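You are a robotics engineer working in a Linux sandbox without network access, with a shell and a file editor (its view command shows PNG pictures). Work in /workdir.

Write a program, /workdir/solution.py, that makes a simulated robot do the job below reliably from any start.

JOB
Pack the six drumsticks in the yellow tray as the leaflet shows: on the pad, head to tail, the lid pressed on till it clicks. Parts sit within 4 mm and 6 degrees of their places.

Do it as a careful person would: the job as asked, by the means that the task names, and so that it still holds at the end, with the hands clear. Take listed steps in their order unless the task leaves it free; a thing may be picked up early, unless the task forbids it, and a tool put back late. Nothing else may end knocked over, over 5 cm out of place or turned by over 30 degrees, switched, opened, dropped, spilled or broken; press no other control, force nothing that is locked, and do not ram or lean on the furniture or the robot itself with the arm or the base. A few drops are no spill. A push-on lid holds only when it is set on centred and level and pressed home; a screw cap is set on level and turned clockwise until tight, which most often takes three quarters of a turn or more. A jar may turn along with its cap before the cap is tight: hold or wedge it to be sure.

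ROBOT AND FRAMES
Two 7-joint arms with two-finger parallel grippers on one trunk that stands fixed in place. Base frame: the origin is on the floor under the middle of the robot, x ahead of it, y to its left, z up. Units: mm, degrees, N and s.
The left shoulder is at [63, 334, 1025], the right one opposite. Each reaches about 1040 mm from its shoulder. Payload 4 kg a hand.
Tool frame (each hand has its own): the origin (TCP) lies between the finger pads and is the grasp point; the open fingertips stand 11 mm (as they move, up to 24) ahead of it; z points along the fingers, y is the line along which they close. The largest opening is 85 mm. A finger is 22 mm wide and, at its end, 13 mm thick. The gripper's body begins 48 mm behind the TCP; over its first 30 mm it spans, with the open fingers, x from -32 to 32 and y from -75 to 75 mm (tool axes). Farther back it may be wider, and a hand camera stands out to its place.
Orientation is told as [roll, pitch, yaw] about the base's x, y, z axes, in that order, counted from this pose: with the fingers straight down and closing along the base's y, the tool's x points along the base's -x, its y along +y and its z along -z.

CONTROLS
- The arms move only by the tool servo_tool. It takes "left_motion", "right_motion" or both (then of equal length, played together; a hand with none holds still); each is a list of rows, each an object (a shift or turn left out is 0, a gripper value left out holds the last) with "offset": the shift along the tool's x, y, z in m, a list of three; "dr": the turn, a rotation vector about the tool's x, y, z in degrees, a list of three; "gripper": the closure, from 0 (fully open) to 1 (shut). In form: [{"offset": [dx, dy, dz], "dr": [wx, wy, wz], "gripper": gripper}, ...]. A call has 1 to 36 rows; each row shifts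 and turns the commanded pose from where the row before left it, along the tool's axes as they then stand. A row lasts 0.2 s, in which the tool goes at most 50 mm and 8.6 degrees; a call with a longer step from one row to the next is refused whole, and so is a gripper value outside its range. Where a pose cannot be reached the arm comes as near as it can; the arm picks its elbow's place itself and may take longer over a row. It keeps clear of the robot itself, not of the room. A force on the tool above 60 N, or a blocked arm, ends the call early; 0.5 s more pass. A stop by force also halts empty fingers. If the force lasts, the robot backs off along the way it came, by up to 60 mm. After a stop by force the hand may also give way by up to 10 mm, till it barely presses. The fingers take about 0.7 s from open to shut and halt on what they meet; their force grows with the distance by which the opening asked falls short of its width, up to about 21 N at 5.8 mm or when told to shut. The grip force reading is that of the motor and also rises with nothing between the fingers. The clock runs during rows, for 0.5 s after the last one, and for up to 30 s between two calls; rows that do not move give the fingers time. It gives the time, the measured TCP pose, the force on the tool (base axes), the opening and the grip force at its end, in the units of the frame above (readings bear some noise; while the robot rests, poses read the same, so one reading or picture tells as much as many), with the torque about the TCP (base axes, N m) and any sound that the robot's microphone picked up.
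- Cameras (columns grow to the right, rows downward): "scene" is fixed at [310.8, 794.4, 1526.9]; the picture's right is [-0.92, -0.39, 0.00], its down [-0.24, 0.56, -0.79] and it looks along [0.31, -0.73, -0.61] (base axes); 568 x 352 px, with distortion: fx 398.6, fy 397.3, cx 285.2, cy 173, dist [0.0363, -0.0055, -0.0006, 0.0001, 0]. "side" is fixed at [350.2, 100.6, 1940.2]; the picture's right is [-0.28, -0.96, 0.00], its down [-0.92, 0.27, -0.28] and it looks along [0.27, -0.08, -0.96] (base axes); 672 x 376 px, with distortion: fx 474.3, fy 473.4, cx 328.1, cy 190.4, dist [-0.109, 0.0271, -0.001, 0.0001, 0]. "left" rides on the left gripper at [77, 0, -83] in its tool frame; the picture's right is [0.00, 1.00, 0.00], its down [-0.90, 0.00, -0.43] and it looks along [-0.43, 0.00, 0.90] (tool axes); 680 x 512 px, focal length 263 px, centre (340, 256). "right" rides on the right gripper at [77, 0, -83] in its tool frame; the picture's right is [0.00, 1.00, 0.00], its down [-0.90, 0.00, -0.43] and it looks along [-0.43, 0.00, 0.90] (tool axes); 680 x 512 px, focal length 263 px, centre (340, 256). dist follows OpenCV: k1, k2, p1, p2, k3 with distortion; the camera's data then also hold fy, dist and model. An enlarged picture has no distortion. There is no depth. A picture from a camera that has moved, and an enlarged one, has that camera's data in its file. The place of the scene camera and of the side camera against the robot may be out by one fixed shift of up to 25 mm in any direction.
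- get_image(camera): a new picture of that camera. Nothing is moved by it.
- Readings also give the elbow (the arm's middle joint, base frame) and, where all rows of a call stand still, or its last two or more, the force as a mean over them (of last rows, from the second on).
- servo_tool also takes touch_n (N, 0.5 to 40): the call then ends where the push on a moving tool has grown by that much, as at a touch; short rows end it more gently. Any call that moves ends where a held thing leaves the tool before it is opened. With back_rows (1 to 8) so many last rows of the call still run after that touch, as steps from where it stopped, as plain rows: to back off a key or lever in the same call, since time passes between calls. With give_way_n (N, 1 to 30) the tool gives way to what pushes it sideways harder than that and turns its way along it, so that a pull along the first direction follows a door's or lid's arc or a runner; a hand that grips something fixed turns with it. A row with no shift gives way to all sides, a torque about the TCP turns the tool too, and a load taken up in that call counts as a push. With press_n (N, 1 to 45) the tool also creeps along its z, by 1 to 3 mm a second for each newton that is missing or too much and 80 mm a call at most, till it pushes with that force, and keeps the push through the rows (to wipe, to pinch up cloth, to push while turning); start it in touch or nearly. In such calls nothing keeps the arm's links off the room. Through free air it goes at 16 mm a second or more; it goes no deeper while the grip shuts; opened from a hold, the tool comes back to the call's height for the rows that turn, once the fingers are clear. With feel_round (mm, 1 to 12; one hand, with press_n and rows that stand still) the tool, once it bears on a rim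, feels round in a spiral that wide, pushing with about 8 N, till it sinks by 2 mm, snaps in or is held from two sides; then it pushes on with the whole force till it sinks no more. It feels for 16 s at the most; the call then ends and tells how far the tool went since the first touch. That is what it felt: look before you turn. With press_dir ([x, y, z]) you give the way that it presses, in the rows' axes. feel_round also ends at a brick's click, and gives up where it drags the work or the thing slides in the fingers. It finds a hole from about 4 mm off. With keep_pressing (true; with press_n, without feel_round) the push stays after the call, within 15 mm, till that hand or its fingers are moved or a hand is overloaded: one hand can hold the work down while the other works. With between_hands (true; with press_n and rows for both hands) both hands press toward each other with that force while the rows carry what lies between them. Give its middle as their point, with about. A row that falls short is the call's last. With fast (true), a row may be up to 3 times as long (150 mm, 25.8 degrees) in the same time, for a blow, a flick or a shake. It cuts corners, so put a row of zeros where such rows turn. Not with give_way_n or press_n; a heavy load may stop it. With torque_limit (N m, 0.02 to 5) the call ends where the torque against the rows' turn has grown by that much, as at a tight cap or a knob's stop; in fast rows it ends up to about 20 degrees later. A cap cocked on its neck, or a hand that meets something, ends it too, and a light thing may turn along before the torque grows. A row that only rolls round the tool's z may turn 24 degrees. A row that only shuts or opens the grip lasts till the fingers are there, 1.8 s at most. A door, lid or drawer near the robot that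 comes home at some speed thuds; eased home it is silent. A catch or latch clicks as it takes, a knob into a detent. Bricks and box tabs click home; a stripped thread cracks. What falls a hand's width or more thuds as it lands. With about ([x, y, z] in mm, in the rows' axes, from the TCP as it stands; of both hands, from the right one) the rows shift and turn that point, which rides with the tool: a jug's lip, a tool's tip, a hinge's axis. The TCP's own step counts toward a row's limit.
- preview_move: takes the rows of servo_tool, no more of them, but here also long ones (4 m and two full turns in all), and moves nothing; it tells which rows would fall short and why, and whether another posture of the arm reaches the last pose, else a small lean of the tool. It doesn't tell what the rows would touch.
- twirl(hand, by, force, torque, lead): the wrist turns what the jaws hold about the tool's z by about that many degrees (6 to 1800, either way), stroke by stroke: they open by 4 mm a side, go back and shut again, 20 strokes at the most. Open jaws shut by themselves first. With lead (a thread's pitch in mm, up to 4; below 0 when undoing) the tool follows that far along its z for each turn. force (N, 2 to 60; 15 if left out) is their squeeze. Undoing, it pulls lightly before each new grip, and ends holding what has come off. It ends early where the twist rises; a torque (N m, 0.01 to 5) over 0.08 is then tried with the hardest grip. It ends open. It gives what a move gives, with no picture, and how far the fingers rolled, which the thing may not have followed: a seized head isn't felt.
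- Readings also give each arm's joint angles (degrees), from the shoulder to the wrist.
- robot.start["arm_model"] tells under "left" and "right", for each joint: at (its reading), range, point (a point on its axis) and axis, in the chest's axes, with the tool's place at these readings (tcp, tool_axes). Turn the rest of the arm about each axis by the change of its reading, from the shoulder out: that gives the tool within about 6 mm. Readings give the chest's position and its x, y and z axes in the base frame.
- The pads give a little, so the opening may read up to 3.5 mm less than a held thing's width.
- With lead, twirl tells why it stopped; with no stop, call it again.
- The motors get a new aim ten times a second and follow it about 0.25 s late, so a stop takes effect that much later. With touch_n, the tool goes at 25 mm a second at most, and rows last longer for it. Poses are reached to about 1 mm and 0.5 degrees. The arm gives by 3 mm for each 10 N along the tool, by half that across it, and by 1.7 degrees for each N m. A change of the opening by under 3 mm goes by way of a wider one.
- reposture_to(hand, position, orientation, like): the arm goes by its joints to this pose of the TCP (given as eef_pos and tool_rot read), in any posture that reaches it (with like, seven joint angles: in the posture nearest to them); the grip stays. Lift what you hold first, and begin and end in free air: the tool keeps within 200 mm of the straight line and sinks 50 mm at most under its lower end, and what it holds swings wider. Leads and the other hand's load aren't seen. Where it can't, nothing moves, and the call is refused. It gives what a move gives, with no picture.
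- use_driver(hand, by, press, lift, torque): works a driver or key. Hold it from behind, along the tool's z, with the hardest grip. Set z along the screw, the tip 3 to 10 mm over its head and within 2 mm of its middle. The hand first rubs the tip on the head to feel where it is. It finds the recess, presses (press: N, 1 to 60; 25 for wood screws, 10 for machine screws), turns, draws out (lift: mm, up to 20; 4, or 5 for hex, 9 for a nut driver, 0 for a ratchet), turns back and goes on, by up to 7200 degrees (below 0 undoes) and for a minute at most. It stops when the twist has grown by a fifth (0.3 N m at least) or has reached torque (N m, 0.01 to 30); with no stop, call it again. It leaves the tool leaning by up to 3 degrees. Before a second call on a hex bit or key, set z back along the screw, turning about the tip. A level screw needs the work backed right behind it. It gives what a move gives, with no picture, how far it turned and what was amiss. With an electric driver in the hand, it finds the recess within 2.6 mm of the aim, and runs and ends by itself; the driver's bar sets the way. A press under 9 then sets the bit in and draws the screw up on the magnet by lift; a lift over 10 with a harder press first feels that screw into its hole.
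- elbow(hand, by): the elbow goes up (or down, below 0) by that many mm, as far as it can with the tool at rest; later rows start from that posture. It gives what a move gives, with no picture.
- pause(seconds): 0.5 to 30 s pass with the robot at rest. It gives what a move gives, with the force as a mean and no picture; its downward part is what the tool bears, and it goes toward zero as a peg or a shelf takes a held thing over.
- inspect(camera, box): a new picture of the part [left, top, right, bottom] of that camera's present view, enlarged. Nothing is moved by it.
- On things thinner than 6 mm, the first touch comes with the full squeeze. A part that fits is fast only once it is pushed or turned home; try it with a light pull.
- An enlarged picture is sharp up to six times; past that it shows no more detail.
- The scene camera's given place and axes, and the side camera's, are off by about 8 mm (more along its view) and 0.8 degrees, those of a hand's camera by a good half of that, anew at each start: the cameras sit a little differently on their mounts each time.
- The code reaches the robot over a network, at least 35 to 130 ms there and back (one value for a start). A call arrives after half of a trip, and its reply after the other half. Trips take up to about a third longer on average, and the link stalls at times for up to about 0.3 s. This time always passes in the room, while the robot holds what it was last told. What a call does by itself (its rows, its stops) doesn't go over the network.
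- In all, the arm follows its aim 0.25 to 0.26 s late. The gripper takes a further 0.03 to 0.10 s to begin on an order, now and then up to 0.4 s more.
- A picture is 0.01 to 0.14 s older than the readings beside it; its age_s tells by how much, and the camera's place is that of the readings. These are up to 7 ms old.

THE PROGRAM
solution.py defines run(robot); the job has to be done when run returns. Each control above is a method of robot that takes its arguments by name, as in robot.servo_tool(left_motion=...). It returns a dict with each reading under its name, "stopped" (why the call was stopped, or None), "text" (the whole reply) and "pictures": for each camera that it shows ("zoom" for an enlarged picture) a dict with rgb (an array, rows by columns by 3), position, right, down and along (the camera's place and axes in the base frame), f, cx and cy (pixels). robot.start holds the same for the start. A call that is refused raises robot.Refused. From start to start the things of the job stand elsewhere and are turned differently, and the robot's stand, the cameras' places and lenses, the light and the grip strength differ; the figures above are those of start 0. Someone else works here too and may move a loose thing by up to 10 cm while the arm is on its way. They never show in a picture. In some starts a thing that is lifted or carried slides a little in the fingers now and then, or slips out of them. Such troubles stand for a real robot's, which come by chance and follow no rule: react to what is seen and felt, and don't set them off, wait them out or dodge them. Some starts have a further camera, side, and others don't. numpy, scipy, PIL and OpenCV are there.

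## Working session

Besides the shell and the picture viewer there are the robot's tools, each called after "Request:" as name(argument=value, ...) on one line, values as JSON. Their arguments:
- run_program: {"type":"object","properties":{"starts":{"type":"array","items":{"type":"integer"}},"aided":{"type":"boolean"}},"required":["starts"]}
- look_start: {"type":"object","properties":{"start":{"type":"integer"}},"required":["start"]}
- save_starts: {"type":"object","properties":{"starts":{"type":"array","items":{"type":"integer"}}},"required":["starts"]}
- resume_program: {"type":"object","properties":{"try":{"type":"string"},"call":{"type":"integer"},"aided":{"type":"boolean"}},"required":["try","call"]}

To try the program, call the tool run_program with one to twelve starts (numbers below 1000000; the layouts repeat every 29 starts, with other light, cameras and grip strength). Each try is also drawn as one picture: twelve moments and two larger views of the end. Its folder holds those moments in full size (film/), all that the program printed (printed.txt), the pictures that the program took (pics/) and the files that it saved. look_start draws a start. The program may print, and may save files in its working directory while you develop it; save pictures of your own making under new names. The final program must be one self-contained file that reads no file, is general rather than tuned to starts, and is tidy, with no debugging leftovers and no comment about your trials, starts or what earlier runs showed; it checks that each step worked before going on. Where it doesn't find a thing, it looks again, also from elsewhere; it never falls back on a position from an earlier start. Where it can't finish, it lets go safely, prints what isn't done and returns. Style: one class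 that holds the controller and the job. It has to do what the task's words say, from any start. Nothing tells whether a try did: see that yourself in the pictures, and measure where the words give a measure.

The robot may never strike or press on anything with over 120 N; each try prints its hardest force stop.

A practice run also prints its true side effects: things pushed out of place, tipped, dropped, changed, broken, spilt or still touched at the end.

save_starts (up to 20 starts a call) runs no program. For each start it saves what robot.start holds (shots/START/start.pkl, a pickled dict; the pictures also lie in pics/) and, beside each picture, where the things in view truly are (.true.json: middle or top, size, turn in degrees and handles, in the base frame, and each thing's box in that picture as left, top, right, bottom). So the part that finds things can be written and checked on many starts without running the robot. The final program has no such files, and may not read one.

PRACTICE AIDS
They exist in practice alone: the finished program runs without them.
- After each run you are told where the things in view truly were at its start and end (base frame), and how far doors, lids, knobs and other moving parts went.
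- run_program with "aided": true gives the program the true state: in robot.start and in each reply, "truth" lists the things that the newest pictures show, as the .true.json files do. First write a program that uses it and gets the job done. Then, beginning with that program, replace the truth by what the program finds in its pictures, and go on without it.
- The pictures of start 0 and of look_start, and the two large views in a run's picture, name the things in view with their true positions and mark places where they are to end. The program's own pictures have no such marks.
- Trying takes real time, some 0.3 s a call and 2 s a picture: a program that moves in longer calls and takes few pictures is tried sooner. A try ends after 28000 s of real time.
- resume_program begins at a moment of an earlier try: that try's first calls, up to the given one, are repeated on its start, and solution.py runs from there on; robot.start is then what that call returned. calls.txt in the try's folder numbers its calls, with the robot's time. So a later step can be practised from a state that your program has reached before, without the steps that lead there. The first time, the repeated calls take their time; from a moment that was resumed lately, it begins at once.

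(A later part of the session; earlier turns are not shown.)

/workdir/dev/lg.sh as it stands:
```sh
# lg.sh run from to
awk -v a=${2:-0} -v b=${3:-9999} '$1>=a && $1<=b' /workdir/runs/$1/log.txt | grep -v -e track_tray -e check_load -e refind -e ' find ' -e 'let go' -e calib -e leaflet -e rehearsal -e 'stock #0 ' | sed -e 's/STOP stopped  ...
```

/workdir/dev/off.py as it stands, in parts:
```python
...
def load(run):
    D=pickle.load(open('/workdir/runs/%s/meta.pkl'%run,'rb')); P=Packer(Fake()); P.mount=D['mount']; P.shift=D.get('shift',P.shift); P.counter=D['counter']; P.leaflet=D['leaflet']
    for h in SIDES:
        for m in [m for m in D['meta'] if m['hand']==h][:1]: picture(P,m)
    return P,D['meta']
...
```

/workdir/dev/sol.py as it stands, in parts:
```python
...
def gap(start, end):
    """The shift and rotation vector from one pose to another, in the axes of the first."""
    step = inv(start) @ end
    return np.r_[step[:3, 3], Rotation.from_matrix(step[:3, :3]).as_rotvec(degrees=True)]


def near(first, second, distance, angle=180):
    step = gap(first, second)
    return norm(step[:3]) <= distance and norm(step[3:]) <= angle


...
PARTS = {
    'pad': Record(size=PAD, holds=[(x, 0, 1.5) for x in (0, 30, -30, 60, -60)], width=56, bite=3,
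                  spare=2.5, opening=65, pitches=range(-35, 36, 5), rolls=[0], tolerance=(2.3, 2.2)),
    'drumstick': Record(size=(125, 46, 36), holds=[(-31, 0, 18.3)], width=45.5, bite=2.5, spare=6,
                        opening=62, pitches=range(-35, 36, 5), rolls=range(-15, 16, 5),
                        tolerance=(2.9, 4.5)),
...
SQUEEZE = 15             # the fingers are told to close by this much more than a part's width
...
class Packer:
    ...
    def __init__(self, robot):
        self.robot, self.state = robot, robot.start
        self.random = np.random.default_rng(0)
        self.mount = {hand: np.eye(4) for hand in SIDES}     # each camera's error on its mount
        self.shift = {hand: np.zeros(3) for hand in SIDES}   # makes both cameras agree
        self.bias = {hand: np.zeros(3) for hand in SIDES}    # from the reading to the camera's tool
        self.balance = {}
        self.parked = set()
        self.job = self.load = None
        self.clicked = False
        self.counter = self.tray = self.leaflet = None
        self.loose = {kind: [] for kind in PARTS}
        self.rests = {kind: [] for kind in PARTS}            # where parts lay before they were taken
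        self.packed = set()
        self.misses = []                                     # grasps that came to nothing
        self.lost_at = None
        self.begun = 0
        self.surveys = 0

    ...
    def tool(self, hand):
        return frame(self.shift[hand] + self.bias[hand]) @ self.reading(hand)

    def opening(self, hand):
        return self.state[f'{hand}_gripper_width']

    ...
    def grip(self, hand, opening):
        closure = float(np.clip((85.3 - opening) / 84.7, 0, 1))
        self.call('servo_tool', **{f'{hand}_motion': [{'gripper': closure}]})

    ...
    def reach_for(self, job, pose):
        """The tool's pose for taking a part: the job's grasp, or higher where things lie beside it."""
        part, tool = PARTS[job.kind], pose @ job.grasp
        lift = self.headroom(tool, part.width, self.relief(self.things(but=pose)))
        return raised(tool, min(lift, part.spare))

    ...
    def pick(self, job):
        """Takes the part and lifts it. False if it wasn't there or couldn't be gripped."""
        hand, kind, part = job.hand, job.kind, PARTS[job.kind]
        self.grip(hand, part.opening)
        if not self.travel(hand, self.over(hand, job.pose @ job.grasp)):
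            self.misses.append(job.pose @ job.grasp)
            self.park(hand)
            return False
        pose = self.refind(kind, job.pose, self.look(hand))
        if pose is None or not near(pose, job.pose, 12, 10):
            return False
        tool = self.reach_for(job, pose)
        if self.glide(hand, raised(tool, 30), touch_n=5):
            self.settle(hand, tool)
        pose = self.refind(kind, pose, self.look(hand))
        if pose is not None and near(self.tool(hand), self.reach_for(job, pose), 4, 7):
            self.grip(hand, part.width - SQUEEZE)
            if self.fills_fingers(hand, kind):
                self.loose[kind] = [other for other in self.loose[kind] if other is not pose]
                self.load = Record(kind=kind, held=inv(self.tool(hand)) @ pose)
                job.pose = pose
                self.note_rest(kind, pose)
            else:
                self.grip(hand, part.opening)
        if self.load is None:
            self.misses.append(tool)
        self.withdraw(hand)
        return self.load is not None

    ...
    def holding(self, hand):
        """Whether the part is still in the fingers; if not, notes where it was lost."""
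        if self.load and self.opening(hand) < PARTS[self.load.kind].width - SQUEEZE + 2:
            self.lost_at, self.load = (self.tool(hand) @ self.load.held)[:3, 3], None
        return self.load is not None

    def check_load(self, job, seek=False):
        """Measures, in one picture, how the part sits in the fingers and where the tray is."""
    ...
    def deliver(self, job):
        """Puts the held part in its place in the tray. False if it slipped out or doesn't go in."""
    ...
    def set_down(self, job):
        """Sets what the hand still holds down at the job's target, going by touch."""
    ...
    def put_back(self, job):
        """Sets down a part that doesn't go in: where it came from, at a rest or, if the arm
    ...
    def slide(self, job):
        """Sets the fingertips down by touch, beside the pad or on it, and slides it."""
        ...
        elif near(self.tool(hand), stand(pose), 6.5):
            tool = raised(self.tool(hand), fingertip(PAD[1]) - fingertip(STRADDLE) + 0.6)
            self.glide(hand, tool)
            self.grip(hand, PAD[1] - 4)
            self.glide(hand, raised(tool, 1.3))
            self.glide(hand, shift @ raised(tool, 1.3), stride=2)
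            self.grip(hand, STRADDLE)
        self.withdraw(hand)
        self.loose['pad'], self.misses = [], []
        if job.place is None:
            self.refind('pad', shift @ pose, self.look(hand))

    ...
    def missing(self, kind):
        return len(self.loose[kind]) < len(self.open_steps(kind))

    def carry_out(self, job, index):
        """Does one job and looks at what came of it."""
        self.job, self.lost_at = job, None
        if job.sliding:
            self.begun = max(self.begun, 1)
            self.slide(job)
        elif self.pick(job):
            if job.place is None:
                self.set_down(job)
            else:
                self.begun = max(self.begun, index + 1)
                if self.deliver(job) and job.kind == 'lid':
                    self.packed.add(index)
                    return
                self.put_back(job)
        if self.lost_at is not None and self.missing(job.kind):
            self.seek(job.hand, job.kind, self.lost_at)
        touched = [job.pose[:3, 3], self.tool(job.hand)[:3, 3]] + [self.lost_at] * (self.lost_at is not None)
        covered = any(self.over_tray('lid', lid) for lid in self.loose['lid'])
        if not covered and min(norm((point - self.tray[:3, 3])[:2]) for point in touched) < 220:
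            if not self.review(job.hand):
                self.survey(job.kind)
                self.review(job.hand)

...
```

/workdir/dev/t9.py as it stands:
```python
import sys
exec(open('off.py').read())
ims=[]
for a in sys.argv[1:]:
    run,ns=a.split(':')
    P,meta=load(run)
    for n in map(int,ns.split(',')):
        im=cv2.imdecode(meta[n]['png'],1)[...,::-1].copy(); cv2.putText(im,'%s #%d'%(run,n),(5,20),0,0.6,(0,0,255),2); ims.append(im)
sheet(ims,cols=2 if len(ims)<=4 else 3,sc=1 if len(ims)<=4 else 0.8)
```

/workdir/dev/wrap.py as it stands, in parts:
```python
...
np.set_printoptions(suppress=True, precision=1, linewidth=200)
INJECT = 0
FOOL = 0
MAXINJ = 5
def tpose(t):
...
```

```bash
cd /workdir; awk '$1>=184 && $1<=254' runs/019_start27/log.txt | cut -c1-160; echo; awk '$1>=587' runs/019_start11/log.txt | grep -v track_tray | cut -c1-150; cd dev; python3 t9.py 019_start27:25,26,27,28,29,30
```

```text
  184   pick True w 55.9 23.6
  184 RESULT held again after 2
  187     #30 check_load pad sup 0.98 view 0.60 moved [-2.1 -0.9 -0.   0.6  0.3 -0.2] true-err [  2.2   0.2  -1.7  -7.1 -15.2  -0.7] tilt 17
  192   STOP stopped in row 12 (right hand): the force on the tool changed by as much as [ 0.5 -0.6  3.5] [-0.6, -0.3, 1.4]
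  192   let go [-76.6 285.4  37.3] J [45.2, 72.2, -37.1, 18.2, 32.8, 78.4, 33.0]
  195     #31 refind pad sup 0.73 view 1.00 moved [ 0.5  5.6  3.8  1.6 -0.7  3.2] true-err [  0.1   6.6  22.6  -3.5 -14.1   3.4] tilt 0
  198     #32 track_tray tray sup 0.98 view 0.97 moved [ 0.1 -0.3 -0.2  0.  -0.   0. ] true-err [-0.9  0.8 -0.8  0.  -0.  -0.3] tilt 0
  200     #33 track_tray tray sup 0.97 view 1.00 moved [ 0.3  0.5 -0.2 -0.   0.  -0. ] true-err [-0.6  1.3 -0.8 -0.   0.  -0.3] tilt 0
  200   review #33 [] (0.00 -0.4 0.3 3.5 -0.8 0.0)
  200   truly (-75.2 286.5 13.5 -87.0)
  204 == step 0 pad left at [546. 344. 880.] slopes [14. -4.] flip 180 lean [-0.  0.] cost 14 
  209     #34 refind pad sup 0.84 view 1.00 moved [16.2  0.4  4.6  1.2  6.4 -1.5] true-err [14.7  8.3 30.9 -2.3 -7.7  1.8] tilt 0
  209   pick False w 64.6 0.0
  209 == step 0 pad left at [545. 359. 888.] slopes [ 8. -2.] flip 180 lean [0. 0.] cost 5 
  211     #35 refind pad sup 0.85 view 1.00 moved [ 7.8 -0.5  1.2  0.2  1.7 -0.2] true-err [22.2  8.1 33.2 -2.2 -6.1  1.6] tilt 0
  215     #36 refind pad sup 0.79 view 1.00 moved [  1.1  -0.3 -11.8   0.6   3.2   0.1] true-err [24.6  7.4 21.6 -1.6 -2.8  1.7] tilt 0
  217   pick False w 64.6 0.1
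  217 == step 0 pad left at [546. 369. 879.] slopes [ 3. -2.] flip 180 lean [-0. -0.] cost 32 
  219     #37 refind pad sup 0.89 view 0.79 moved [-9.4  0.   7.  -1.5 -5.5 -0.1] true-err [15.2  7.1 28.6 -1.4 -5.5  1.6] tilt 0
  226     #38 refind pad sup 0.89 view 0.70 moved [-3.9 -0.  -9.3  0.2  0.9  0.1] true-err [12.3  6.8 18.9 -1.2 -4.5  1.7] tilt 0
  228   pick False w 64.6 0.1
  228 == step 0 pad left at [546. 356. 876.] slopes [ 5. -1.] flip 0 lean [0. 0.] cost 33 
  234     #39 refind pad sup 0.87 view 0.68 moved [-13.8  -0.1   9.4  -1.2  -1.5  -0. ] true-err [-2.2  6.5 27.2 -2.4 -6.1  1.6] tilt 0
  234   pick False w 64.6 0.1
  234 == step 0 pad left at [546. 342. 885.] slopes [ 6. -2.] flip 90 lean [ 0. -0.] cost 0 SLIDE under [571. 342. 885.]
  239     #40 refind pad sup 0.86 view 1.00 moved [ 5.9 -9.8 -9.  -1.5 -1.4 -2.5] true-err [ 4.9 -3.5 19.3 -3.7 -7.5 -0.9] tilt 0
  239 == step 0 pad left at [557. 349. 877.] slopes [ 8. -4.] flip 0 lean [-0. -0.] cost 37 
  244     #41 refind pad sup 0.87 view 0.68 moved [-8.6  8.3  8.2  1.5  1.6  2.3] true-err [-4.5  5.5 25.8 -2.4 -5.9  1.4] tilt 0
  244   pick False w 64.6 0.1
  244 == step 0 pad left at [547. 340. 883.] slopes [ 6. -2.] flip 90 lean [ 0. -0.] cost 0 SLIDE under [572. 340. 883.]
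  248     #42 refind pad sup 0.87 view 1.00 moved [ 8.  -8.9 -8.5 -1.  -1.4 -2.2] true-err [ 4.6 -3.5 18.5 -3.3 -7.3 -0.9] tilt 0
  248 == step 0 pad left at [557. 349. 876.] slopes [ 7. -3.] flip 0 lean [-0.  0.] cost 36 
  253     #43 refind pad sup 0.87 view 0.68 moved [-7.9  8.1  9.1  0.8  1.3  2.2] true-err [-4.3  5.2 26.1 -2.6 -5.9  1.3] tilt 0
  253   pick False w 64.6 0.1
  253 == step 0 pad left at [548. 340. 884.] slopes [ 6. -3.] flip 90 lean [ 0. -0.] cost 0 SLIDE under [573. 340. 884.]

  587   review #97 [] (0.98 -1.9 18.8 3.1 4.5 14.3)
  587   truly (-0.7 19.0 3.5 15.0 TILT 4)
  587 RESULT fell whit [621, 50, 849, -164, 4] blue [645, 379, 849, -89, 0] yell [622, 31, 855, 1, 0]
  587 == step 0 pad left at [620.  50. 847.] slopes [1. 4.] flip 180 lean [ 0. -0.] cost 0 SLIDE between [622.  31. 844.]
  594     #98 refind pad sup 0.99 view 1.00 moved [-0.4  0.2 -0.9  0.   0.1 -0. ] true-err [-1.3  0.6 -1.6  4.4 -0.6 -0.4] tilt 4
  602   STOP stopped in row 10 (left hand): the force on the tool changed by as much as  [ 0.7 -0.2  5.4] [-0.3, -0.5, 1.0]
  618   review #100 [] (0.99 -0.3 6.9 1.8 3.4 6.0)
  618   truly (0.1 7.0 2.5 7.0 TILT 3)
  618 == step 0 pad left at [623.  36. 845.] slopes [1. 3.] flip 180 lean [ 0. -0.] cost 2 SLIDE between [623.  29. 844.]
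  623     #101 refind pad sup 0.98 view 1.00 moved [-0.5 -0.1 -0.5  0.7 -0.2  0.1] true-err [-0.6 -0.  -1.6  0.7 -0.2 -0.3] tilt 3
  633   STOP stopped in row 11 (left hand): the force on the tool changed by as much as  [-0.1  0.2  5.7] [-0.2, 0.2, 0.5]
  646   review #103 [] (0.98 1.2 2.3 1.3 1.0 2.3)
  646   truly (1.0 2.0 1.5 2.0 TILT 3)
  646 == step 0 pad left at [625.  29. 845.] slopes [0. 1.] flip 180 lean [ 0. -0.] cost 2 SLIDE between [623.  27. 844.]
  651     #104 refind pad sup 0.98 view 1.00 moved [-0.8 -0.  -0.4  0.6 -0.   0.1] true-err [-1.1 -0.  -0.9  0.6 -0.   0.4] tilt 3
  658   STOP stopped in row 10 (left hand): the force on the tool changed by as much as  [ 0.1 -0.5  6.3] [-0.3, -0.2, 0.8]
  668   review #105 [0] (0.99 0.5 0.8 -0.4 -0.0 -0.4)
  668   truly (0.0 1.0 -0.5 0.0)
  668 RESULT packed after 3
Traceback (most recent call last):
  File "solution.py", line 1475, in run
    with contextlib.redirect_stdout(buf): d.run()
                                          ~~~~~^^
  File "solution.py", line 1347, in run
    trouble = self.pack()
  File "solution.py", line 1330, in pack
    job = None if self.missing(kind) and searches < 2 else self.choose(index)
                                                           ~~~~~~~~~~~^^^^^^^
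  File "solution.py", line 1489, in choose
    if index > 0: self.log('RESULT packed after', self.n); raise SystemError('done')
                                                           ^^^^^^^^^^^^^^^^^^^^^^^^^
SystemError: done
```

View /workdir/view/a.png

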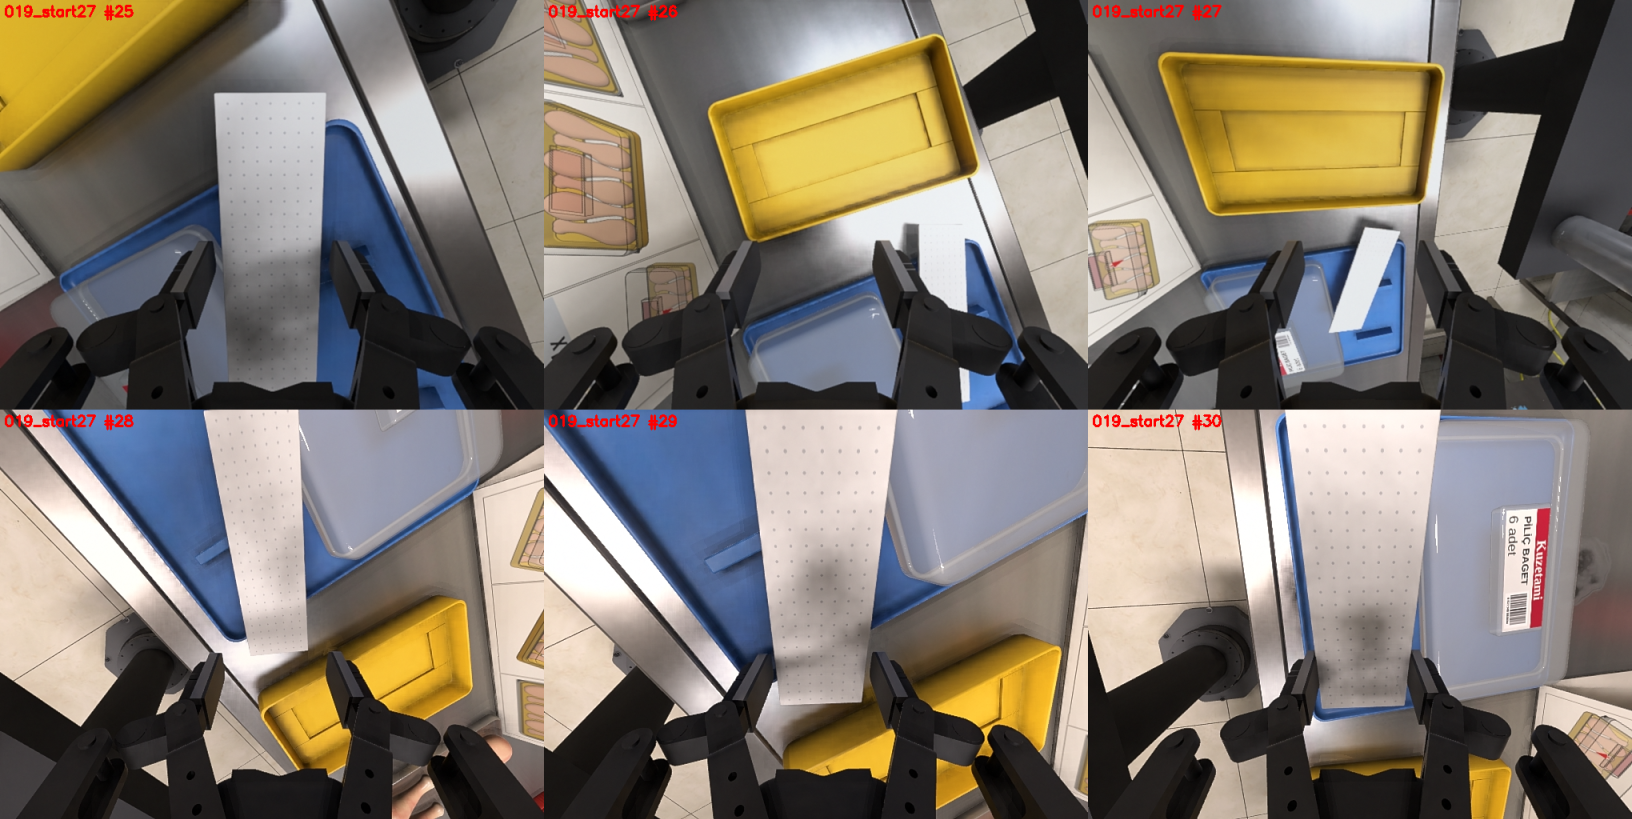

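```bash
cd /workdir; awk '$1>=242 && $1<=303' runs/019_start24/log.txt | grep -v -e track_tray -e review -e truly| cut -c1-150; echo;  awk '$1>=142 && $1<=253' runs/019_start11/log.txt | grep -v -e track_tray -e review -e truly| cut -c1-150; cd dev; python3 t9.py 019_start24:35,36,37,38 019_start11:22,23 >/dev/null
```

```text
  242 RESULT fell whit [607, 177, 872, -78, 6] blue [642, 375, 849, -90, 0] yell [639, 57, 855, -70, 0]
  242 == step 0 pad left at [607. 177. 872.] slopes [6. 0.] flip 0 lean [0. 5.] cost 6 
  247     #44 refind pad sup 0.97 view 1.00 moved [ 0.1  0.3 -0.1  0.2 -0.1  0.1] true-err [-0.3  0.3  0.9  0.3 -5.8  0. ] tilt 6
  254     #45 refind pad sup 0.95 view 0.83 moved [-0.3 -0.2 -0.3  0.   0.1  0. ] true-err [-0.6  0.   0.6  0.3 -5.7  0. ] tilt 6
  259   pick False w 65.3 0.0
  264 == step 0 pad left at [607. 176. 871.] slopes [6. 0.] flip 0 lean [ 0. -0.] cost 33 
  269     #48 refind pad sup 0.63 view 1.00 moved [10.9  3.4 -5.1  7.2  6.8  2. ] true-err [10.7 -1.6 -2.4  7.4  1.1  2.4] tilt 13
  269   pick False w 65.3 0.0
  275 == step 0 pad left at [601. 187. 867.] slopes [-1.  7.] flip 180 lean [-0. -0.] cost 23 
  281     #51 refind pad sup 0.90 view 1.00 moved [-11.5   3.    2.1  -7.1  12.   -3.5] true-err [-0.9  0.5  0.2 -0.1 13.1 -0.3] tilt 13
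  281   pick False w 65.3 0.0
  287 == step 0 pad left at [602. 175. 870.] slopes [-13.  -0.] flip 0 lean [-0.  0.] cost 37 
  293     #54 refind pad sup 0.98 view 1.00 moved [-0.6 -1.3  0.5 -0.5 -0.3  0.1] true-err [-1.4 -0.8  0.9 -0.5 12.8 -0.2] tilt 13
  300     #55 refind pad sup 0.96 view 0.63 moved [-0.2  0.  -0.5 -0.1  0.   0. ] true-err [-1.7 -0.8  0.5 -0.7 12.8 -0.1] tilt 13
  303   pick True w 56.0 24.5
  303 RESULT held again after 4

  142 RESULT fell whit [578, 265, 867, -113, 17] blue [642, 375, 849, -90, 0] yell [622, 31, 855, 1, 0]
  146 == step 0 pad right at [578. 265. 864.] slopes [  8. -16.] flip 180 lean [ 0. -5.] cost 55 
  152     #24 refind pad sup 0.75 view 1.00 moved [ 0.2 -1.   0.1 -0.1  0.4 -0.1] true-err [ -0.1  -1.1  -1.  -16.1  -7.2  -1.2] tilt 17
  159     #25 refind pad sup 0.76 view 1.00 moved [-5.9 -0.  -1.4  0.1 -1.2  0.2] true-err [ -5.8  -1.5  -3.1 -16.   -8.4  -0.8] tilt 17
  161   pick False w 65.2 0.0
  166   rehearsal failed right 11
  166   rehearsal failed right 11
  166   rehearsal failed right 12
  166 == step 0 pad right at [577. 259. 862.] slopes [  8. -16.] flip -90 lean [-5.  0.] cost 12 SLIDE under [554. 269. 862.]
  172     #28 refind pad sup 0.97 view 1.00 moved [ 5.3 -0.1  1.9  0.   0.6  0.2] true-err [ -0.9  -1.   -0.4 -16.   -7.7  -0.6] tilt 17
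  181   STOP stopped in row 10 (right hand): the force on the tool changed by as much as [ 0.1 -0.4  6.6] [-0.4, 0.3, 1.1]
  190     #29 refind pad sup 0.98 view 0.98 moved [  5.7 -22.1  -7.3   0.1   0.6   1.7] true-err [ -0.7  -0.9   0.4 -16.2  -6.6  -1. ] tilt 17
  190 == step 0 pad right at [578. 265. 865.] slopes [  7. -16.] flip 180 lean [-0. -5.] cost 51 
  195     #30 refind pad sup 0.76 view 1.00 moved [-0.4  0.6 -1.  -0.1 -0.1 -0.2] true-err [ -0.9  -0.6  -0.8 -16.3  -6.7  -1.2] tilt 17
  202     #31 refind pad sup 0.76 view 1.00 moved [-5.7 -0.3 -1.3  0.1 -1.1  0.2] true-err [ -6.5  -1.3  -2.6 -16.2  -7.8  -0.8] tilt 17
  204   pick False w 64.7 0.0
  208   rehearsal failed right 10
  208   rehearsal failed right 10
  208 == step 0 pad right at [576. 260. 862.] slopes [  8. -16.] flip 90 lean [-5.  0.] cost 11 SLIDE under [553. 268. 862.]
  215     #34 refind pad sup 0.90 view 0.81 moved [ 5.   0.7  1.4  0.1 -0.  -0.6] true-err [ -1.7  -0.2  -0.8 -16.1  -7.9  -1.4] tilt 17
  225   STOP stopped in row 12 (right hand): the force on the tool changed by as much as [-0.6 -0.6  7.2] [-0.8, 0.1, 0.7]
  233     #35 refind pad sup 0.85 view 0.90 moved [  2.4 -12.8 -15.1  17.5   1.9   8.8] true-err [ 0.1  0.8 -1.3  0.5 -5.  -0.3] tilt 5
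  238 == step 0 pad left at [569. 266. 853.] slopes [5. 1.] flip 0 lean [ 0. -0.] cost 7 
  243     #36 refind pad sup 0.93 view 1.00 moved [ 0.5 -0.1  0.4  0.1  0.2  0.3] true-err [ 0.5  0.7 -0.8  0.6 -4.7  0.1] tilt 5
  250     #37 refind pad sup 0.92 view 0.80 moved [-0.2  0.1 -0.2  0.   0.2  0. ] true-err [ 0.3  0.8 -1.1  0.6 -4.5  0.1] tilt 5
  253   pick True w 56.2 23.8
  253 RESULT held again after 5
```

```bash
cd /workdir/dev; python3 - <<'EOF'
s=open('sol.py').read()
s=s.replace("""        if pose is not None and near(self.tool(hand), self.reach_for(job, pose), 4, 7):
            self.grip(hand, part.width - SQUEEZE)""","""        leeway = (8, 4, 4, 7, 7, 7)
        if pose is not None and norm(gap(self.tool(hand), self.reach_for(job, pose)) / leeway) < 1:
            self.grip(hand, part.width - SQUEEZE)""")
s=s.replace("""        if self.load and self.opening(hand) < PARTS[self.load.kind].width - SQUEEZE + 2:
            self.lost_at, self.load = (self.tool(hand) @ self.load.held)[:3, 3], None
        return self.load is not None
""","""        if self.load and self.opening(hand) < PARTS[self.load.kind].width - SQUEEZE + 2:
            self.grip(hand, PARTS[self.load.kind].width + 5)
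            self.lost_at, self.load = (self.tool(hand) @ self.load.held)[:3, 3], None
        return self.load is not None
""")
old=s[s.index("        self.job, self.lost_at = job, None\n"):s.index("        if self.lost_at is not None and self.missing(job.kind):")]
new='''        self.job, self.lost_at = job, None
        self.doubts += 1
        if job.sliding:
            self.begun = max(self.begun, 1)
            self.slide(job)
        elif self.pick(job):
            self.doubts = 0
            if job.place is None:
                self.set_down(job)
            else:
                self.begun = max(self.begun, index + 1)
                if self.deliver(job) and job.kind == 'lid':
                    self.packed.add(index)
                    return
                self.put_back(job)
        if self.doubts > 1 and self.lost_at is None:
            self.forget(job.kind, job.pose)
'''
s=s.replace(old,new)
s=s.replace("""    def carry_out(self, job, index):""","""    def forget(self, kind, pose):
        \"\"\"Strikes a part off the list, so that it is sought afresh.\"\"\"
        self.loose[kind] = [other for other in self.loose[kind] if norm((other - pose)[:3, 3]) > 35]
        self.lost_at, self.doubts = pose[:3, 3], 0

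    def carry_out(self, job, index):""")
s=s.replace("""        self.loose['pad'], self.misses = [], []
""","""        self.loose['pad'], self.misses, self.doubts = [], [], 0
""")
s=s.replace("""        self.lost_at = None
        self.begun = 0
""","""        self.doubts = 0                                      # jobs in a row that took hold of nothing
        self.lost_at = None
        self.begun = 0
""")
open('sol.py','w').write(s)
EOF
cd ..; sed 's/^INJECT = 0/INJECT = 0.35/; s/^FOOL = 0/FOOL = 0.05/; s/^MAXINJ = 5/MAXINJ = 5/' dev/wrap.py | cat dev/sol.py - > solution.py; python3 -c "import solution"
```

```text
(no output)
```

Request:
run_program(starts=[12,14,15,17,18,20,21,22], aided=true)

```text
start 12: the program ran to its end; ended at 1124 s after 744 calls; force stops 0; side effects: none; picture: runs/020_start12/film.png
truly, at the start (base frame, mm): yellow meat tray middle [607.0, 62.0, 855.0], turned -172.0 degrees; white soaker pad middle [557.0, 325.0, 859.0], turned -90.0 degrees; chicken drumstick middle [659.0, -82.0, 858.0], turned 12.0 degrees; chicken drumstick middle [574.0, -295.0, 862.0], turned -12.0 degrees; chicken drumstick middle [578.0, -382.0, 862.0], turned 176.0 degrees; chicken drumstick middle [710.0, -209.0, 862.0], turned -174.0 degrees; chicken drumstick middle [708.0, -297.0, 862.0], turned 9.0 degrees; chicken drumstick middle [709.0, -384.0, 862.0], turned -6.0 degrees; clear pack lid middle [692.0, 325.0, 867.0], turned -90.0 degrees; steel chicken tray middle [642.0, -295.0, 846.0], turned -90.0 degrees; blue parts tray middle [642.0, 325.0, 849.0], turned -90.0 degrees
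truly, at the end (base frame, mm): yellow meat tray middle [603.0, 60.0, 855.0], turned -173.0 degrees; white soaker pad middle [603.0, 62.0, 845.0], turned 7.0 degrees; chicken drumstick middle [657.0, 64.0, 865.0], turned 96.0 degrees; chicken drumstick middle [514.0, 47.0, 865.0], turned 97.0 degrees; chicken drumstick middle [693.0, 72.0, 865.0], turned -84.0 degrees; chicken drumstick middle [621.0, 64.0, 865.0], turned -84.0 degrees; chicken drumstick middle [547.0, 56.0, 865.0], turned -84.0 degrees; chicken drumstick middle [585.0, 55.0, 865.0], turned 97.0 degrees; clear pack lid middle [603.0, 60.0, 887.0], turned -173.0 degrees; blue parts tray middle [642.0, 325.0, 849.0], turned -90.0 degrees; steel chicken tray middle [642.0, -300.0, 846.0], turned -89.0 degrees
== step 41 INJECTED 5 ASIDE 30 SEEK 13 pick False 20 failed 8 | Six drumsticks are packed on the pad and the lid has clicked. real 2003

start 14: the program ran to its end; ended at 1140 s after 691 calls; force stops 0; side effects: none; picture: runs/020_start14/film.png
truly, at the start (base frame, mm): yellow meat tray middle [638.0, 6.0, 855.0], turned -171.0 degrees; white soaker pad middle [557.0, 275.0, 859.0], turned -90.0 degrees; chicken drumstick middle [576.0, -257.0, 862.0], turned 7.0 degrees; chicken drumstick middle [574.0, -345.0, 862.0], turned -12.0 degrees; chicken drumstick middle [578.0, -432.0, 862.0], turned 176.0 degrees; chicken drumstick middle [710.0, -259.0, 862.0], turned -174.0 degrees; chicken drumstick middle [708.0, -347.0, 862.0], turned 9.0 degrees; chicken drumstick middle [709.0, -434.0, 862.0], turned -6.0 degrees; clear pack lid middle [692.0, 275.0, 867.0], turned -90.0 degrees; steel chicken tray middle [642.0, -345.0, 846.0], turned -90.0 degrees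; blue parts tray middle [642.0, 275.0, 849.0], turned -90.0 degrees
truly, at the end (base frame, mm): yellow meat tray middle [635.0, 4.0, 855.0], turned -171.0 degrees; white soaker pad middle [636.0, 4.0, 845.0], turned -171.0 degrees; chicken drumstick middle [724.0, 21.0, 865.0], turned -81.0 degrees; chicken drumstick middle [690.0, 12.0, 865.0], turned 99.0 degrees; chicken drumstick middle [617.0, 0.0, 865.0], turned 99.0 degrees; chicken drumstick middle [580.0, -3.0, 865.0], turned -82.0 degrees; chicken drumstick middle [544.0, -11.0, 865.0], turned 99.0 degrees; chicken drumstick middle [650.0, 7.0, 865.0], turned -80.0 degrees; clear pack lid middle [635.0, 4.0, 887.0], turned 9.0 degrees; steel chicken tray middle [642.0, -345.0, 846.0], turned -90.0 degrees; blue parts tray middle [642.0, 275.0, 849.0], turned -90.0 degrees
truly, parts that move: spray bottle trigger turns from 0 (shut) to 20 (open) degrees: -0 at the start, -0 to -0 on the way, -0 at the end
== step 33 left the tool 4 INJECTED 5 ASIDE 13 SEEK 14 pick False 10 failed 15 | Six drumsticks are packed on the pad and the lid has clicked. real 2046

start 15: the program ran to its end; ended at 990 s after 602 calls; force stops 0; side effects: none; picture: runs/020_start15/film.png
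truly, at the start (base frame, mm): yellow meat tray middle [633.0, 12.0, 855.0], turned -128.0 degrees; white soaker pad middle [557.0, 325.0, 859.0], turned -90.0 degrees; chicken drumstick middle [576.0, -207.0, 862.0], turned 7.0 degrees; chicken drumstick middle [574.0, -295.0, 862.0], turned -12.0 degrees; chicken drumstick middle [578.0, -382.0, 862.0], turned 176.0 degrees; chicken drumstick middle [699.0, -480.0, 858.0], turned -173.0 degrees; chicken drumstick middle [708.0, -297.0, 862.0], turned 9.0 degrees; chicken drumstick middle [709.0, -384.0, 862.0], turned -6.0 degrees; clear pack lid middle [692.0, 325.0, 867.0], turned -90.0 degrees; steel chicken tray middle [642.0, -295.0, 846.0], turned -90.0 degrees; blue parts tray middle [642.0, 325.0, 849.0], turned -90.0 degrees
truly, at the end (base frame, mm): yellow meat tray middle [633.0, 12.0, 855.0], turned -128.0 degrees; white soaker pad middle [632.0, 11.0, 845.0], turned -128.0 degrees; chicken drumstick middle [598.0, -28.0, 865.0], turned -39.0 degrees; chicken drumstick middle [688.0, 85.0, 865.0], turned -38.0 degrees; chicken drumstick middle [577.0, -63.0, 865.0], turned 139.0 degrees; chicken drumstick middle [643.0, 27.0, 865.0], turned -39.0 degrees; chicken drumstick middle [623.0, -4.0, 865.0], turned 142.0 degrees; chicken drumstick middle [668.0, 53.0, 865.0], turned 142.0 degrees; clear pack lid middle [633.0, 12.0, 887.0], turned 52.0 degrees; blue parts tray middle [642.0, 325.0, 849.0], turned -90.0 degrees; steel chicken tray middle [648.0, -281.0, 846.0], turned -89.0 degrees
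== step 35 INJECTED 5 FOOLED 2 ASIDE 19 SEEK 15 pick False 19 failed 7 | Six drumsticks are packed on the pad and the lid has clicked. real 1725

start 17: the program ran to its end; ended at 894 s after 601 calls; force stops 0; side effects: none; picture: runs/020_start17/film.png
truly, at the start (base frame, mm): yellow meat tray middle [569.0, 5.0, 855.0], turned -87.0 degrees; white soaker pad middle [554.0, 356.0, 859.0], turned -86.0 degrees; chicken drumstick middle [576.0, -207.0, 862.0], turned 7.0 degrees; chicken drumstick middle [574.0, -295.0, 862.0], turned -12.0 degrees; chicken drumstick middle [578.0, -382.0, 862.0], turned 176.0 degrees; chicken drumstick middle [708.0, -80.0, 858.0], turned 85.0 degrees; chicken drumstick middle [708.0, -297.0, 862.0], turned 9.0 degrees; chicken drumstick middle [605.0, -510.0, 858.0], turned -165.0 degrees; clear pack lid middle [689.0, 366.0, 867.0], turned -86.0 degrees
truly, at the end (base frame, mm): yellow meat tray middle [565.0, 7.0, 855.0], turned -89.0 degrees; white soaker pad middle [564.0, 7.0, 845.0], turned -89.0 degrees; chicken drumstick middle [563.0, -46.0, 865.0], turned 1.0 degrees; chicken drumstick middle [566.0, 61.0, 865.0], turned -179.0 degrees; chicken drumstick middle [567.0, -84.0, 865.0], turned -179.0 degrees; chicken drumstick middle [562.0, 99.0, 865.0], turned 0.0 degrees; chicken drumstick middle [566.0, -11.0, 865.0], turned -180.0 degrees; chicken drumstick middle [562.0, 25.0, 865.0], turned 0.0 degrees; clear pack lid middle [565.0, 7.0, 887.0], turned 90.0 degrees; blue parts tray middle [639.0, 362.0, 849.0], turned -86.0 degrees; steel chicken tray middle [642.0, -295.0, 846.0], turned -90.0 degrees
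== step 25 left the tool 1 INJECTED 4 FOOLED 1 SLIDE 2 ASIDE 1 SEEK 8 pick False 6 failed 11 | Six drumsticks are packed on the pad and the lid has clicked. real 1612

start 18: the program ran to its end; ended at 1267 s after 787 calls; force stops 0; side effects: none; picture: runs/020_start18/film.png
truly, at the start (base frame, mm): yellow meat tray middle [641.0, 125.0, 855.0], turned -117.0 degrees; white soaker pad middle [565.0, 457.0, 859.0], turned -83.0 degrees; chicken drumstick middle [576.0, -107.0, 862.0], turned 7.0 degrees; chicken drumstick middle [574.0, -195.0, 862.0], turned -12.0 degrees; chicken drumstick middle [578.0, -282.0, 862.0], turned 176.0 degrees; chicken drumstick middle [710.0, -109.0, 862.0], turned -174.0 degrees; chicken drumstick middle [708.0, -197.0, 862.0], turned 9.0 degrees; chicken drumstick middle [709.0, -284.0, 862.0], turned -6.0 degrees; clear pack lid middle [699.0, 474.0, 867.0], turned -83.0 degrees; blue parts tray middle [649.0, 468.0, 849.0], turned -83.0 degrees
truly, at the end (base frame, mm): yellow meat tray middle [641.0, 126.0, 855.0], turned -117.0 degrees; white soaker pad middle [640.0, 126.0, 845.0], turned -117.0 degrees; chicken drumstick middle [580.0, -107.0, 863.0], turned 4.0 degrees; chicken drumstick middle [668.0, 174.0, 865.0], turned 153.0 degrees; chicken drumstick middle [648.0, 143.0, 865.0], turned -27.0 degrees; chicken drumstick middle [635.0, 110.0, 865.0], turned 150.0 degrees; chicken drumstick middle [602.0, 42.0, 865.0], turned 150.0 degrees; chicken drumstick middle [615.0, 78.0, 865.0], turned -27.0 degrees; clear pack lid middle [699.0, 474.0, 867.0], turned -83.0 degrees; blue parts tray middle [649.0, 468.0, 849.0], turned -83.0 degrees; steel chicken tray middle [642.0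, -195.0, 846.0], turned -90.0 degrees
== step 45 INJECTED 5 FOOLED 4 ASIDE 27 SEEK 16 pick False 25 failed 10 | Not finished: too many tries failed. Still to do: drumstick, lid. real 2317

start 20: the program ran to its end; ended at 776 s after 495 calls; force stops 0; side effects: none; picture: runs/020_start20/film.png
truly, at the start (base frame, mm): yellow meat tray middle [681.0, 9.0, 855.0], turned 24.0 degrees; white soaker pad middle [607.0, 325.0, 859.0], turned -90.0 degrees; chicken drumstick middle [626.0, -207.0, 862.0], turned 7.0 degrees; chicken drumstick middle [610.0, -333.0, 862.0], turned -144.0 degrees; chicken drumstick middle [716.0, -491.0, 858.0], turned -8.0 degrees; chicken drumstick middle [760.0, -209.0, 862.0], turned -174.0 degrees; chicken drumstick middle [758.0, -297.0, 862.0], turned 9.0 degrees; chicken drumstick middle [759.0, -384.0, 862.0], turned -6.0 degrees; clear pack lid middle [742.0, 325.0, 867.0], turned -90.0 degrees; blue parts tray middle [692.0, 325.0, 849.0], turned -90.0 degrees
truly, at the end (base frame, mm): yellow meat tray middle [687.0, 13.0, 855.0], turned 24.0 degrees; white soaker pad middle [687.0, 13.0, 845.0], turned 23.0 degrees; chicken drumstick middle [636.0, -8.0, 865.0], turned -67.0 degrees; chicken drumstick middle [602.0, -26.0, 865.0], turned 117.0 degrees; chicken drumstick middle [769.0, 52.0, 865.0], turned -66.0 degrees; chicken drumstick middle [702.0, 22.0, 860.0], turned -66.0 degrees; chicken drumstick middle [672.0, 3.0, 865.0], turned 114.0 degrees; chicken drumstick middle [739.0, 33.0, 865.0], turned 113.0 degrees; clear pack lid middle [687.0, 13.0, 887.0], turned -156.0 degrees; blue parts tray middle [692.0, 325.0, 849.0], turned -90.0 degrees; steel chicken tray middle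 [692.0, -295.0, 846.0], turned -90.0 degrees
truly, parts that move: bucket handle turns from 93 (shut) to -93 (open) degrees: 93 at the start, 93 to 93 on the way, 93 at the end
== step 20 left the tool 2 INJECTED 5 ASIDE 4 SEEK 8 failed 12 | Six drumsticks are packed on the pad and the lid has clicked. real 1343

start 21: the program ran to its end; ended at 1708 s after 1104 calls; force stops 0; side effects: none; picture: runs/020_start21/film.png
truly, at the start (base frame, mm): yellow meat tray middle [625.0, -40.0, 855.0], turned 19.0 degrees; white soaker pad middle [557.0, 306.0, 859.0], turned -86.0 degrees; chicken drumstick middle [576.0, -257.0, 862.0], turned 7.0 degrees; chicken drumstick middle [574.0, -345.0, 862.0], turned -12.0 degrees; chicken drumstick middle [578.0, -432.0, 862.0], turned 176.0 degrees; chicken drumstick middle [710.0, -259.0, 862.0], turned -174.0 degrees; chicken drumstick middle [708.0, -347.0, 862.0], turned 9.0 degrees; chicken drumstick middle [600.0, -546.0, 858.0], turned -49.0 degrees; clear pack lid middle [692.0, 316.0, 867.0], turned -86.0 degrees; steel chicken tray middle [642.0, -345.0, 846.0], turned -90.0 degrees; blue parts tray middle [642.0, 312.0, 849.0], turned -86.0 degrees
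truly, at the end (base frame, mm): yellow meat tray middle [716.0, -350.0, 864.0], turned -4.0 degrees; white soaker pad middle [718.0, -350.0, 855.0], turned 177.0 degrees; chicken drumstick middle [626.0, -230.0, 862.0], turned 173.0 degrees; chicken drumstick middle [542.0, 11.0, 858.0], turned 114.0 degrees; chicken drumstick middle [580.0, -437.0, 862.0], turned 175.0 degrees; chicken drumstick middle [599.0, -546.0, 858.0], turned -49.0 degrees; chicken drumstick middle [681.0, -47.0, 858.0], turned -70.0 degrees; chicken drumstick middle [622.0, -67.0, 858.0], turned 107.0 degrees; clear pack lid middle [692.0, 316.0, 867.0], turned -86.0 degrees; steel chicken tray middle [642.0, -345.0, 846.0], turned -90.0 degrees; blue parts tray middle [642.0, 312.0, 849.0], turned -86.0 degrees
== step 45 INJECTED 5 FOOLED 3 SLIDE 3 ASIDE 19 SEEK 8 SURVEY 1 pick False 10 failed 15 | Not finished: too many tries failed. Still to do: drumstick, drumstick, drumstic real 3085

start 22: the program ran to its end; ended at 543 s after 375 calls; force stops 0; side effects: none; picture: runs/020_start22/film.png
truly, at the start (base frame, mm): yellow meat tray middle [643.0, 27.0, 855.0], turned -79.0 degrees; white soaker pad middle [607.0, 325.0, 859.0], turned -90.0 degrees; chicken drumstick middle [603.0, -534.0, 858.0], turned -39.0 degrees; chicken drumstick middle [624.0, -295.0, 862.0], turned -12.0 degrees; chicken drumstick middle [628.0, -382.0, 862.0], turned 176.0 degrees; chicken drumstick middle [760.0, -209.0, 862.0], turned -174.0 degrees; chicken drumstick middle [758.0, -297.0, 862.0], turned 9.0 degrees; chicken drumstick middle [759.0, -384.0, 862.0], turned -6.0 degrees; clear pack lid middle [742.0, 325.0, 867.0], turned -90.0 degrees; steel chicken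 tray middle [692.0, -295.0, 846.0], turned -90.0 degrees; blue parts tray middle [692.0, 325.0, 849.0], turned -90.0 degrees; drumstick pack leaflet middle [932.0, -10.0, 973.0], turned -90.0 degrees
truly, at the end (base frame, mm): yellow meat tray middle [648.0, 30.0, 855.0], turned -79.0 degrees; white soaker pad middle [647.0, 30.0, 845.0], turned -79.0 degrees; chicken drumstick middle [657.0, -24.0, 865.0], turned 12.0 degrees; chicken drumstick middle [653.0, 12.0, 865.0], turned -168.0 degrees; chicken drumstick middle [667.0, -59.0, 865.0], turned -168.0 degrees; chicken drumstick middle [638.0, 84.0, 865.0], turned -169.0 degrees; chicken drumstick middle [642.0, 46.0, 865.0], turned 12.0 degrees; chicken drumstick middle [628.0, 119.0, 865.0], turned 12.0 degrees; clear pack lid middle [648.0, 30.0, 887.0], turned -79.0 degrees; blue parts tray middle [692.0, 325.0, 849.0], turned -90.0 degrees; steel chicken tray middle [692.0, -295.0, 846.0], turned -90.0 degrees
truly, parts that move: bucket handle turns from 93 (shut) to -93 (open) degrees: 93 at the start, 93 to 93 on the way, 93 at the end
== step 13 INJECTED 5 SEEK 5 failed 10 | Six drumsticks are packed on the pad and the lid has clicked. real 956
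```

```bash
cd /workdir; bash dev/lg.sh 020_start18 100 9999 125 | grep -v -e review -e truly -e STOP -e 'stock' | sed -e 's/drumstick/d/g' -e 's/== step/=/' | awk '{printf "%s; ", $0} END {print ""}' | sed 's/; *\([0-9]* =\)/\n\1/g' | cut -c1-230
```

```text
 123 pick True w 55.9 41.1
144 = 1 d right at [ 577 -282 844] slopes [ 0 -0] flip 0 lean [-0 -0] cost 101 ;  157 pick True w 45.5 41.1;  159 INJECTED slip d 9 of 12 [623 -46 948];  160 TRAVEL failed right [627.4 27.6 951.9;  161 PLACE failed;  161 SEEK d [5
177 = 1 d right at [ 708 -198 844] slopes [-0 0] flip 180 lean [-0 0] cost 78 ;  191 pick True w 46 40.6
210 = 2 d right at [ 709 -109 844] slopes [0 0] flip 0 lean [-5 15] cost 71 ;  225 pick True w 44.3 40.7
246 = 3 d left at [ 573 -196 844] slopes [0 0] flip 0 lean [ 0 -5] cost 49 ;  246 FOOLED tray [ 37.7 -15.5 0 0 0 -12 ];  264 pick True w 45.8 40.8
294 = 3 d left at [664 174 847] slopes [0 0] flip 0 lean [ 0 -0] cost 27 ;  294 FOOLED tray [ 16.4 -59.3 0 0 0 -5.1];  307 pick True w 45.4 40.3
328 = 3 d left at [663 175 847] slopes [ 0 -0] flip 0 lean [0 0] cost 27 ;  342 pick True w 45.4 40.7;  343 INJECTED slip d 1 of 1 [693 160 944];  344 TRAVEL failed left [693.4 159.5 944.7;  345 PLACE failed;  345 SEEK d [667 173 
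374 = 4 d right at [ 708 -285 845] slopes [-1 0] flip 180 lean [-0 0] cost 28 ;  387 pick True w 45.6 41
412 = 3 d left at [670 172 847] slopes [0 0] flip 0 lean [-0 -0] cost 28 ;  426 pick True w 45.6 41.5
447 = 5 d left at [593 -76 845] slopes [-0 0] flip 180 lean [0 5] cost 16 ;  447 FOOLED tray [-24.3 10 0 0 0 12.2];  455 pick False w 61.6 0
458 = 5 d left at [ 527 -113 835] slopes [18 -1] flip 180 lean [ 0 15] cost 29 ;  467 pick False w 61.6 0.1
467 = 5 d left at [ 575 -111 844] slopes [-0 -0] flip 180 lean [ 0 -0] cost 32 ;  482 pick True w 42.7 40.7;  485 INJECTED slip d 8 of 11 [601 87 948];  486 TRAVEL failed left [619.6 155.8 950.8;  487 PLACE failed;  487 SEEK d [63
513 = 5 d right at [599 31 869] slopes [ 2 31] flip 0 lean [-15 -0] cost 56 ASIDE [ 577 -282 843];  527 pick True w 42.9 40.8
546 = 1 d right at [602 45 847] slopes [-0 0] flip 0 lean [0 0] cost 170 ;  562 pick True w 40.6 38.4
580 = 5 d right at [ 577 -282 844] slopes [-0 0] flip 0 lean [10 -5] cost 52 ;  597 pick True w 44.6 41.3;  602 INJECTED slip d 21 of 25 [617 89 951];  603 TRAVEL failed right [618.8 153.2 954.;  604 PLACE failed;  604 SEEK d [639
629 = 5 d right at [657 30 876] slopes [ -7 -58] flip -8 lean [63 -9] cost 106 ASIDE [ 579 -269 848];  638 pick False w 61.7 0.1
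655 = 5 d left at [665 30 859] slopes [ 3 -36] flip -4 lean [36 -3] cost 236 ASIDE [ 573 -205 849];  670 pick True w 38.1 31.5
700 = 2 d left at [635 113 847] slopes [0 0] flip 0 lean [-0 0] cost 37 ;  716 pick True w 45.5 40.6
732 = 5 d left at [593 -84 847] slopes [-1 31] flip 0 lean [-15 0] cost 118 ASIDE [ 575 -111 843];  750 pick True w 44.8 40.7;  754 INJECTED slip d 20 of 25 [ 561 -100 941];  755 TRAVEL failed left [ 544.3 -106.1 940;  756 SEEK d 
771 = 4 d left at [611 78 846] slopes [ 0 -0] flip 180 lean [-0 -0] cost 32 ;  771 FOOLED tray [ 15.5 28.7 0 0 0 -14.4];  786 pick True w 42.1 40.7
808 = 5 d left at [ 566 -200 843] slopes [0 0] flip 180 lean [ 0 -10] cost 19 ;  816 pick False w 62.2 0
824 = 5 d right at [583 -74 849] slopes [ 4 31] flip 0 lean [-15 0] cost 124 ASIDE [ 575 -111 843];  839 pick True w 43.7 40.9
878 = 5 d left at [ 575 -111 843] slopes [-0 -0] flip 180 lean [ 0 -0] cost 27 ;  891 pick True w 45.7 40.8
920 = 6 d right at [ 563 -205 845] slopes [ 3 -36] flip 0 lean [15 0] cost 127 ASIDE [587 -81 845];  928 pick False w 62.2 0
928 = 6 d right at [ 573 -209 838] slopes [ 4 -33] flip 0 lean [15 0] cost 119 ASIDE [587 -81 845];  938 pick False w 61.9 0.1;  938 SEEK d [ 573 -209 838]
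943 = 6 d right at [ 565 -209 853] slopes [ -4 -60] flip -7 lean [60 -5] cost 145 ASIDE [593 -89 851];  952 pick False w 61.9 0
952 = 6 d right at [ 571 -206 839] slopes [ 3 -33] flip 0 lean [15 10] cost 123 ASIDE [587 -81 845];  964 pick False w 61.8 0;  964 SEEK d [ 571 -206 839]
970 = 6 d right at [ 565 -210 852] slopes [ -4 -60] flip -7 lean [60 -5] cost 145 ASIDE [593 -89 851];  979 pick False w 61.8 0.1
979 = 6 d right at [ 571 -206 838] slopes [ 3 -32] flip -2 lean [32 4] cost 145 ASIDE [594 -84 849];  991 pick False w 61.8 0.1;  991 SEEK d [ 571 -206 838]
998 = 6 d right at [ 565 -209 853] slopes [ -4 -60] flip -7 lean [60 -5] cost 145 ASIDE [593 -89 851];  1007 pick False w 61.8 0
1007 = 6 d right at [ 573 -206 836] slopes [ 5 -35] flip -4 lean [35 -5] cost 156 ASIDE [ 577 -119 850];  1019 pick False w 61.8 0;  1019 SEEK d [ 573 -206 836]
1025 = 6 d right at [ 565 -208 849] slopes [ -3 -48] flip -5 lean [48 -3] cost 145 ASIDE [593 -87 849];  1034 pick False w 61.8 0
1034 = 6 d right at [ 571 -205 838] slopes [ 3 -32] flip -179 lean [32 14] cost 157 ASIDE [ 577 -119 848];  1050 pick True w 38.3 32.3
1059 = 6 d right at [ 578 -120 848] slopes [ -1 -31] flip 0 lean [15 0] cost 108 ASIDE [587 -81 845];  1077 pick False w 62.1 0.1
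1077 = 6 d right at [ 586 -121 842] slopes [ 1 -31] flip 180 lean [15 10] cost 118 ASIDE [ 575 -111 843];  1095 pick False w 62 0.1;  1095 SEEK d [ 578 -121 847]
1098 = 6 d right at [ 580 -124 853] slopes [ -5 -61] flip -7 lean [61 -6] cost 146 ASIDE [593 -89 851];  1111 pick False w 62 0.1;  1111 SEEK d [ 580 -124 853]
1119 = 6 d right at [ 579 -123 852] slopes [ -3 -59] flip -6 lean [59 -4] cost 146 ASIDE [593 -89 851];  1133 pick False w 62 0
1133 = 6 d right at [ 585 -119 838] slopes [ 3 -32] flip 180 lean [15 10] cost 120 ASIDE [ 575 -111 843];  1152 pick False w 62 0;  1152 SEEK d [ 579 -121 848]
1155 = 6 d right at [ 580 -124 853] slopes [ -4 -60] flip -7 lean [60 -5] cost 146 ASIDE [593 -89 851];  1170 pick False w 62 0.1;  1170 SEEK d [ 580 -124 853]
1176 = 6 d right at [ 579 -124 853] slopes [ -5 -62] flip -7 lean [62 -6] cost 146 ASIDE [593 -89 851];  1185 pick False w 62 0.2
1185 = 6 d right at [ 586 -120 836] slopes [ 5 -35] flip -1 lean [35 5] cost 146 ASIDE [595 -85 851];  1198 pick False w 61.8 0.1;  1198 SEEK d [ 586 -120 836]
1204 = 6 d right at [ 580 -124 853] slopes [ -4 -60] flip -7 lean [60 -5] cost 146 ASIDE [593 -89 851];  1214 pick False w 61.8 0.1
1214 = 6 d right at [ 585 -119 839] slopes [ 3 -33] flip -2 lean [28 3] cost 153 ASIDE [594 -84 849];  1225 pick False w 61.8 0;  1225 SEEK d [ 585 -119 839]
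1230 = 6 d right at [ 579 -124 854] slopes [ -5 -62] flip -7 lean [62 -6] cost 146 ASIDE [593 -89 851];  1240 pick False w 61.8 0
1240 = 6 d right at [ 586 -119 836] slopes [ 5 -35] flip -4 lean [35 -5] cost 154 ASIDE [ 586 -119 836];  1252 pick False w 61.8 0.1;  1252 SEEK d [ 586 -119 836]; 
```

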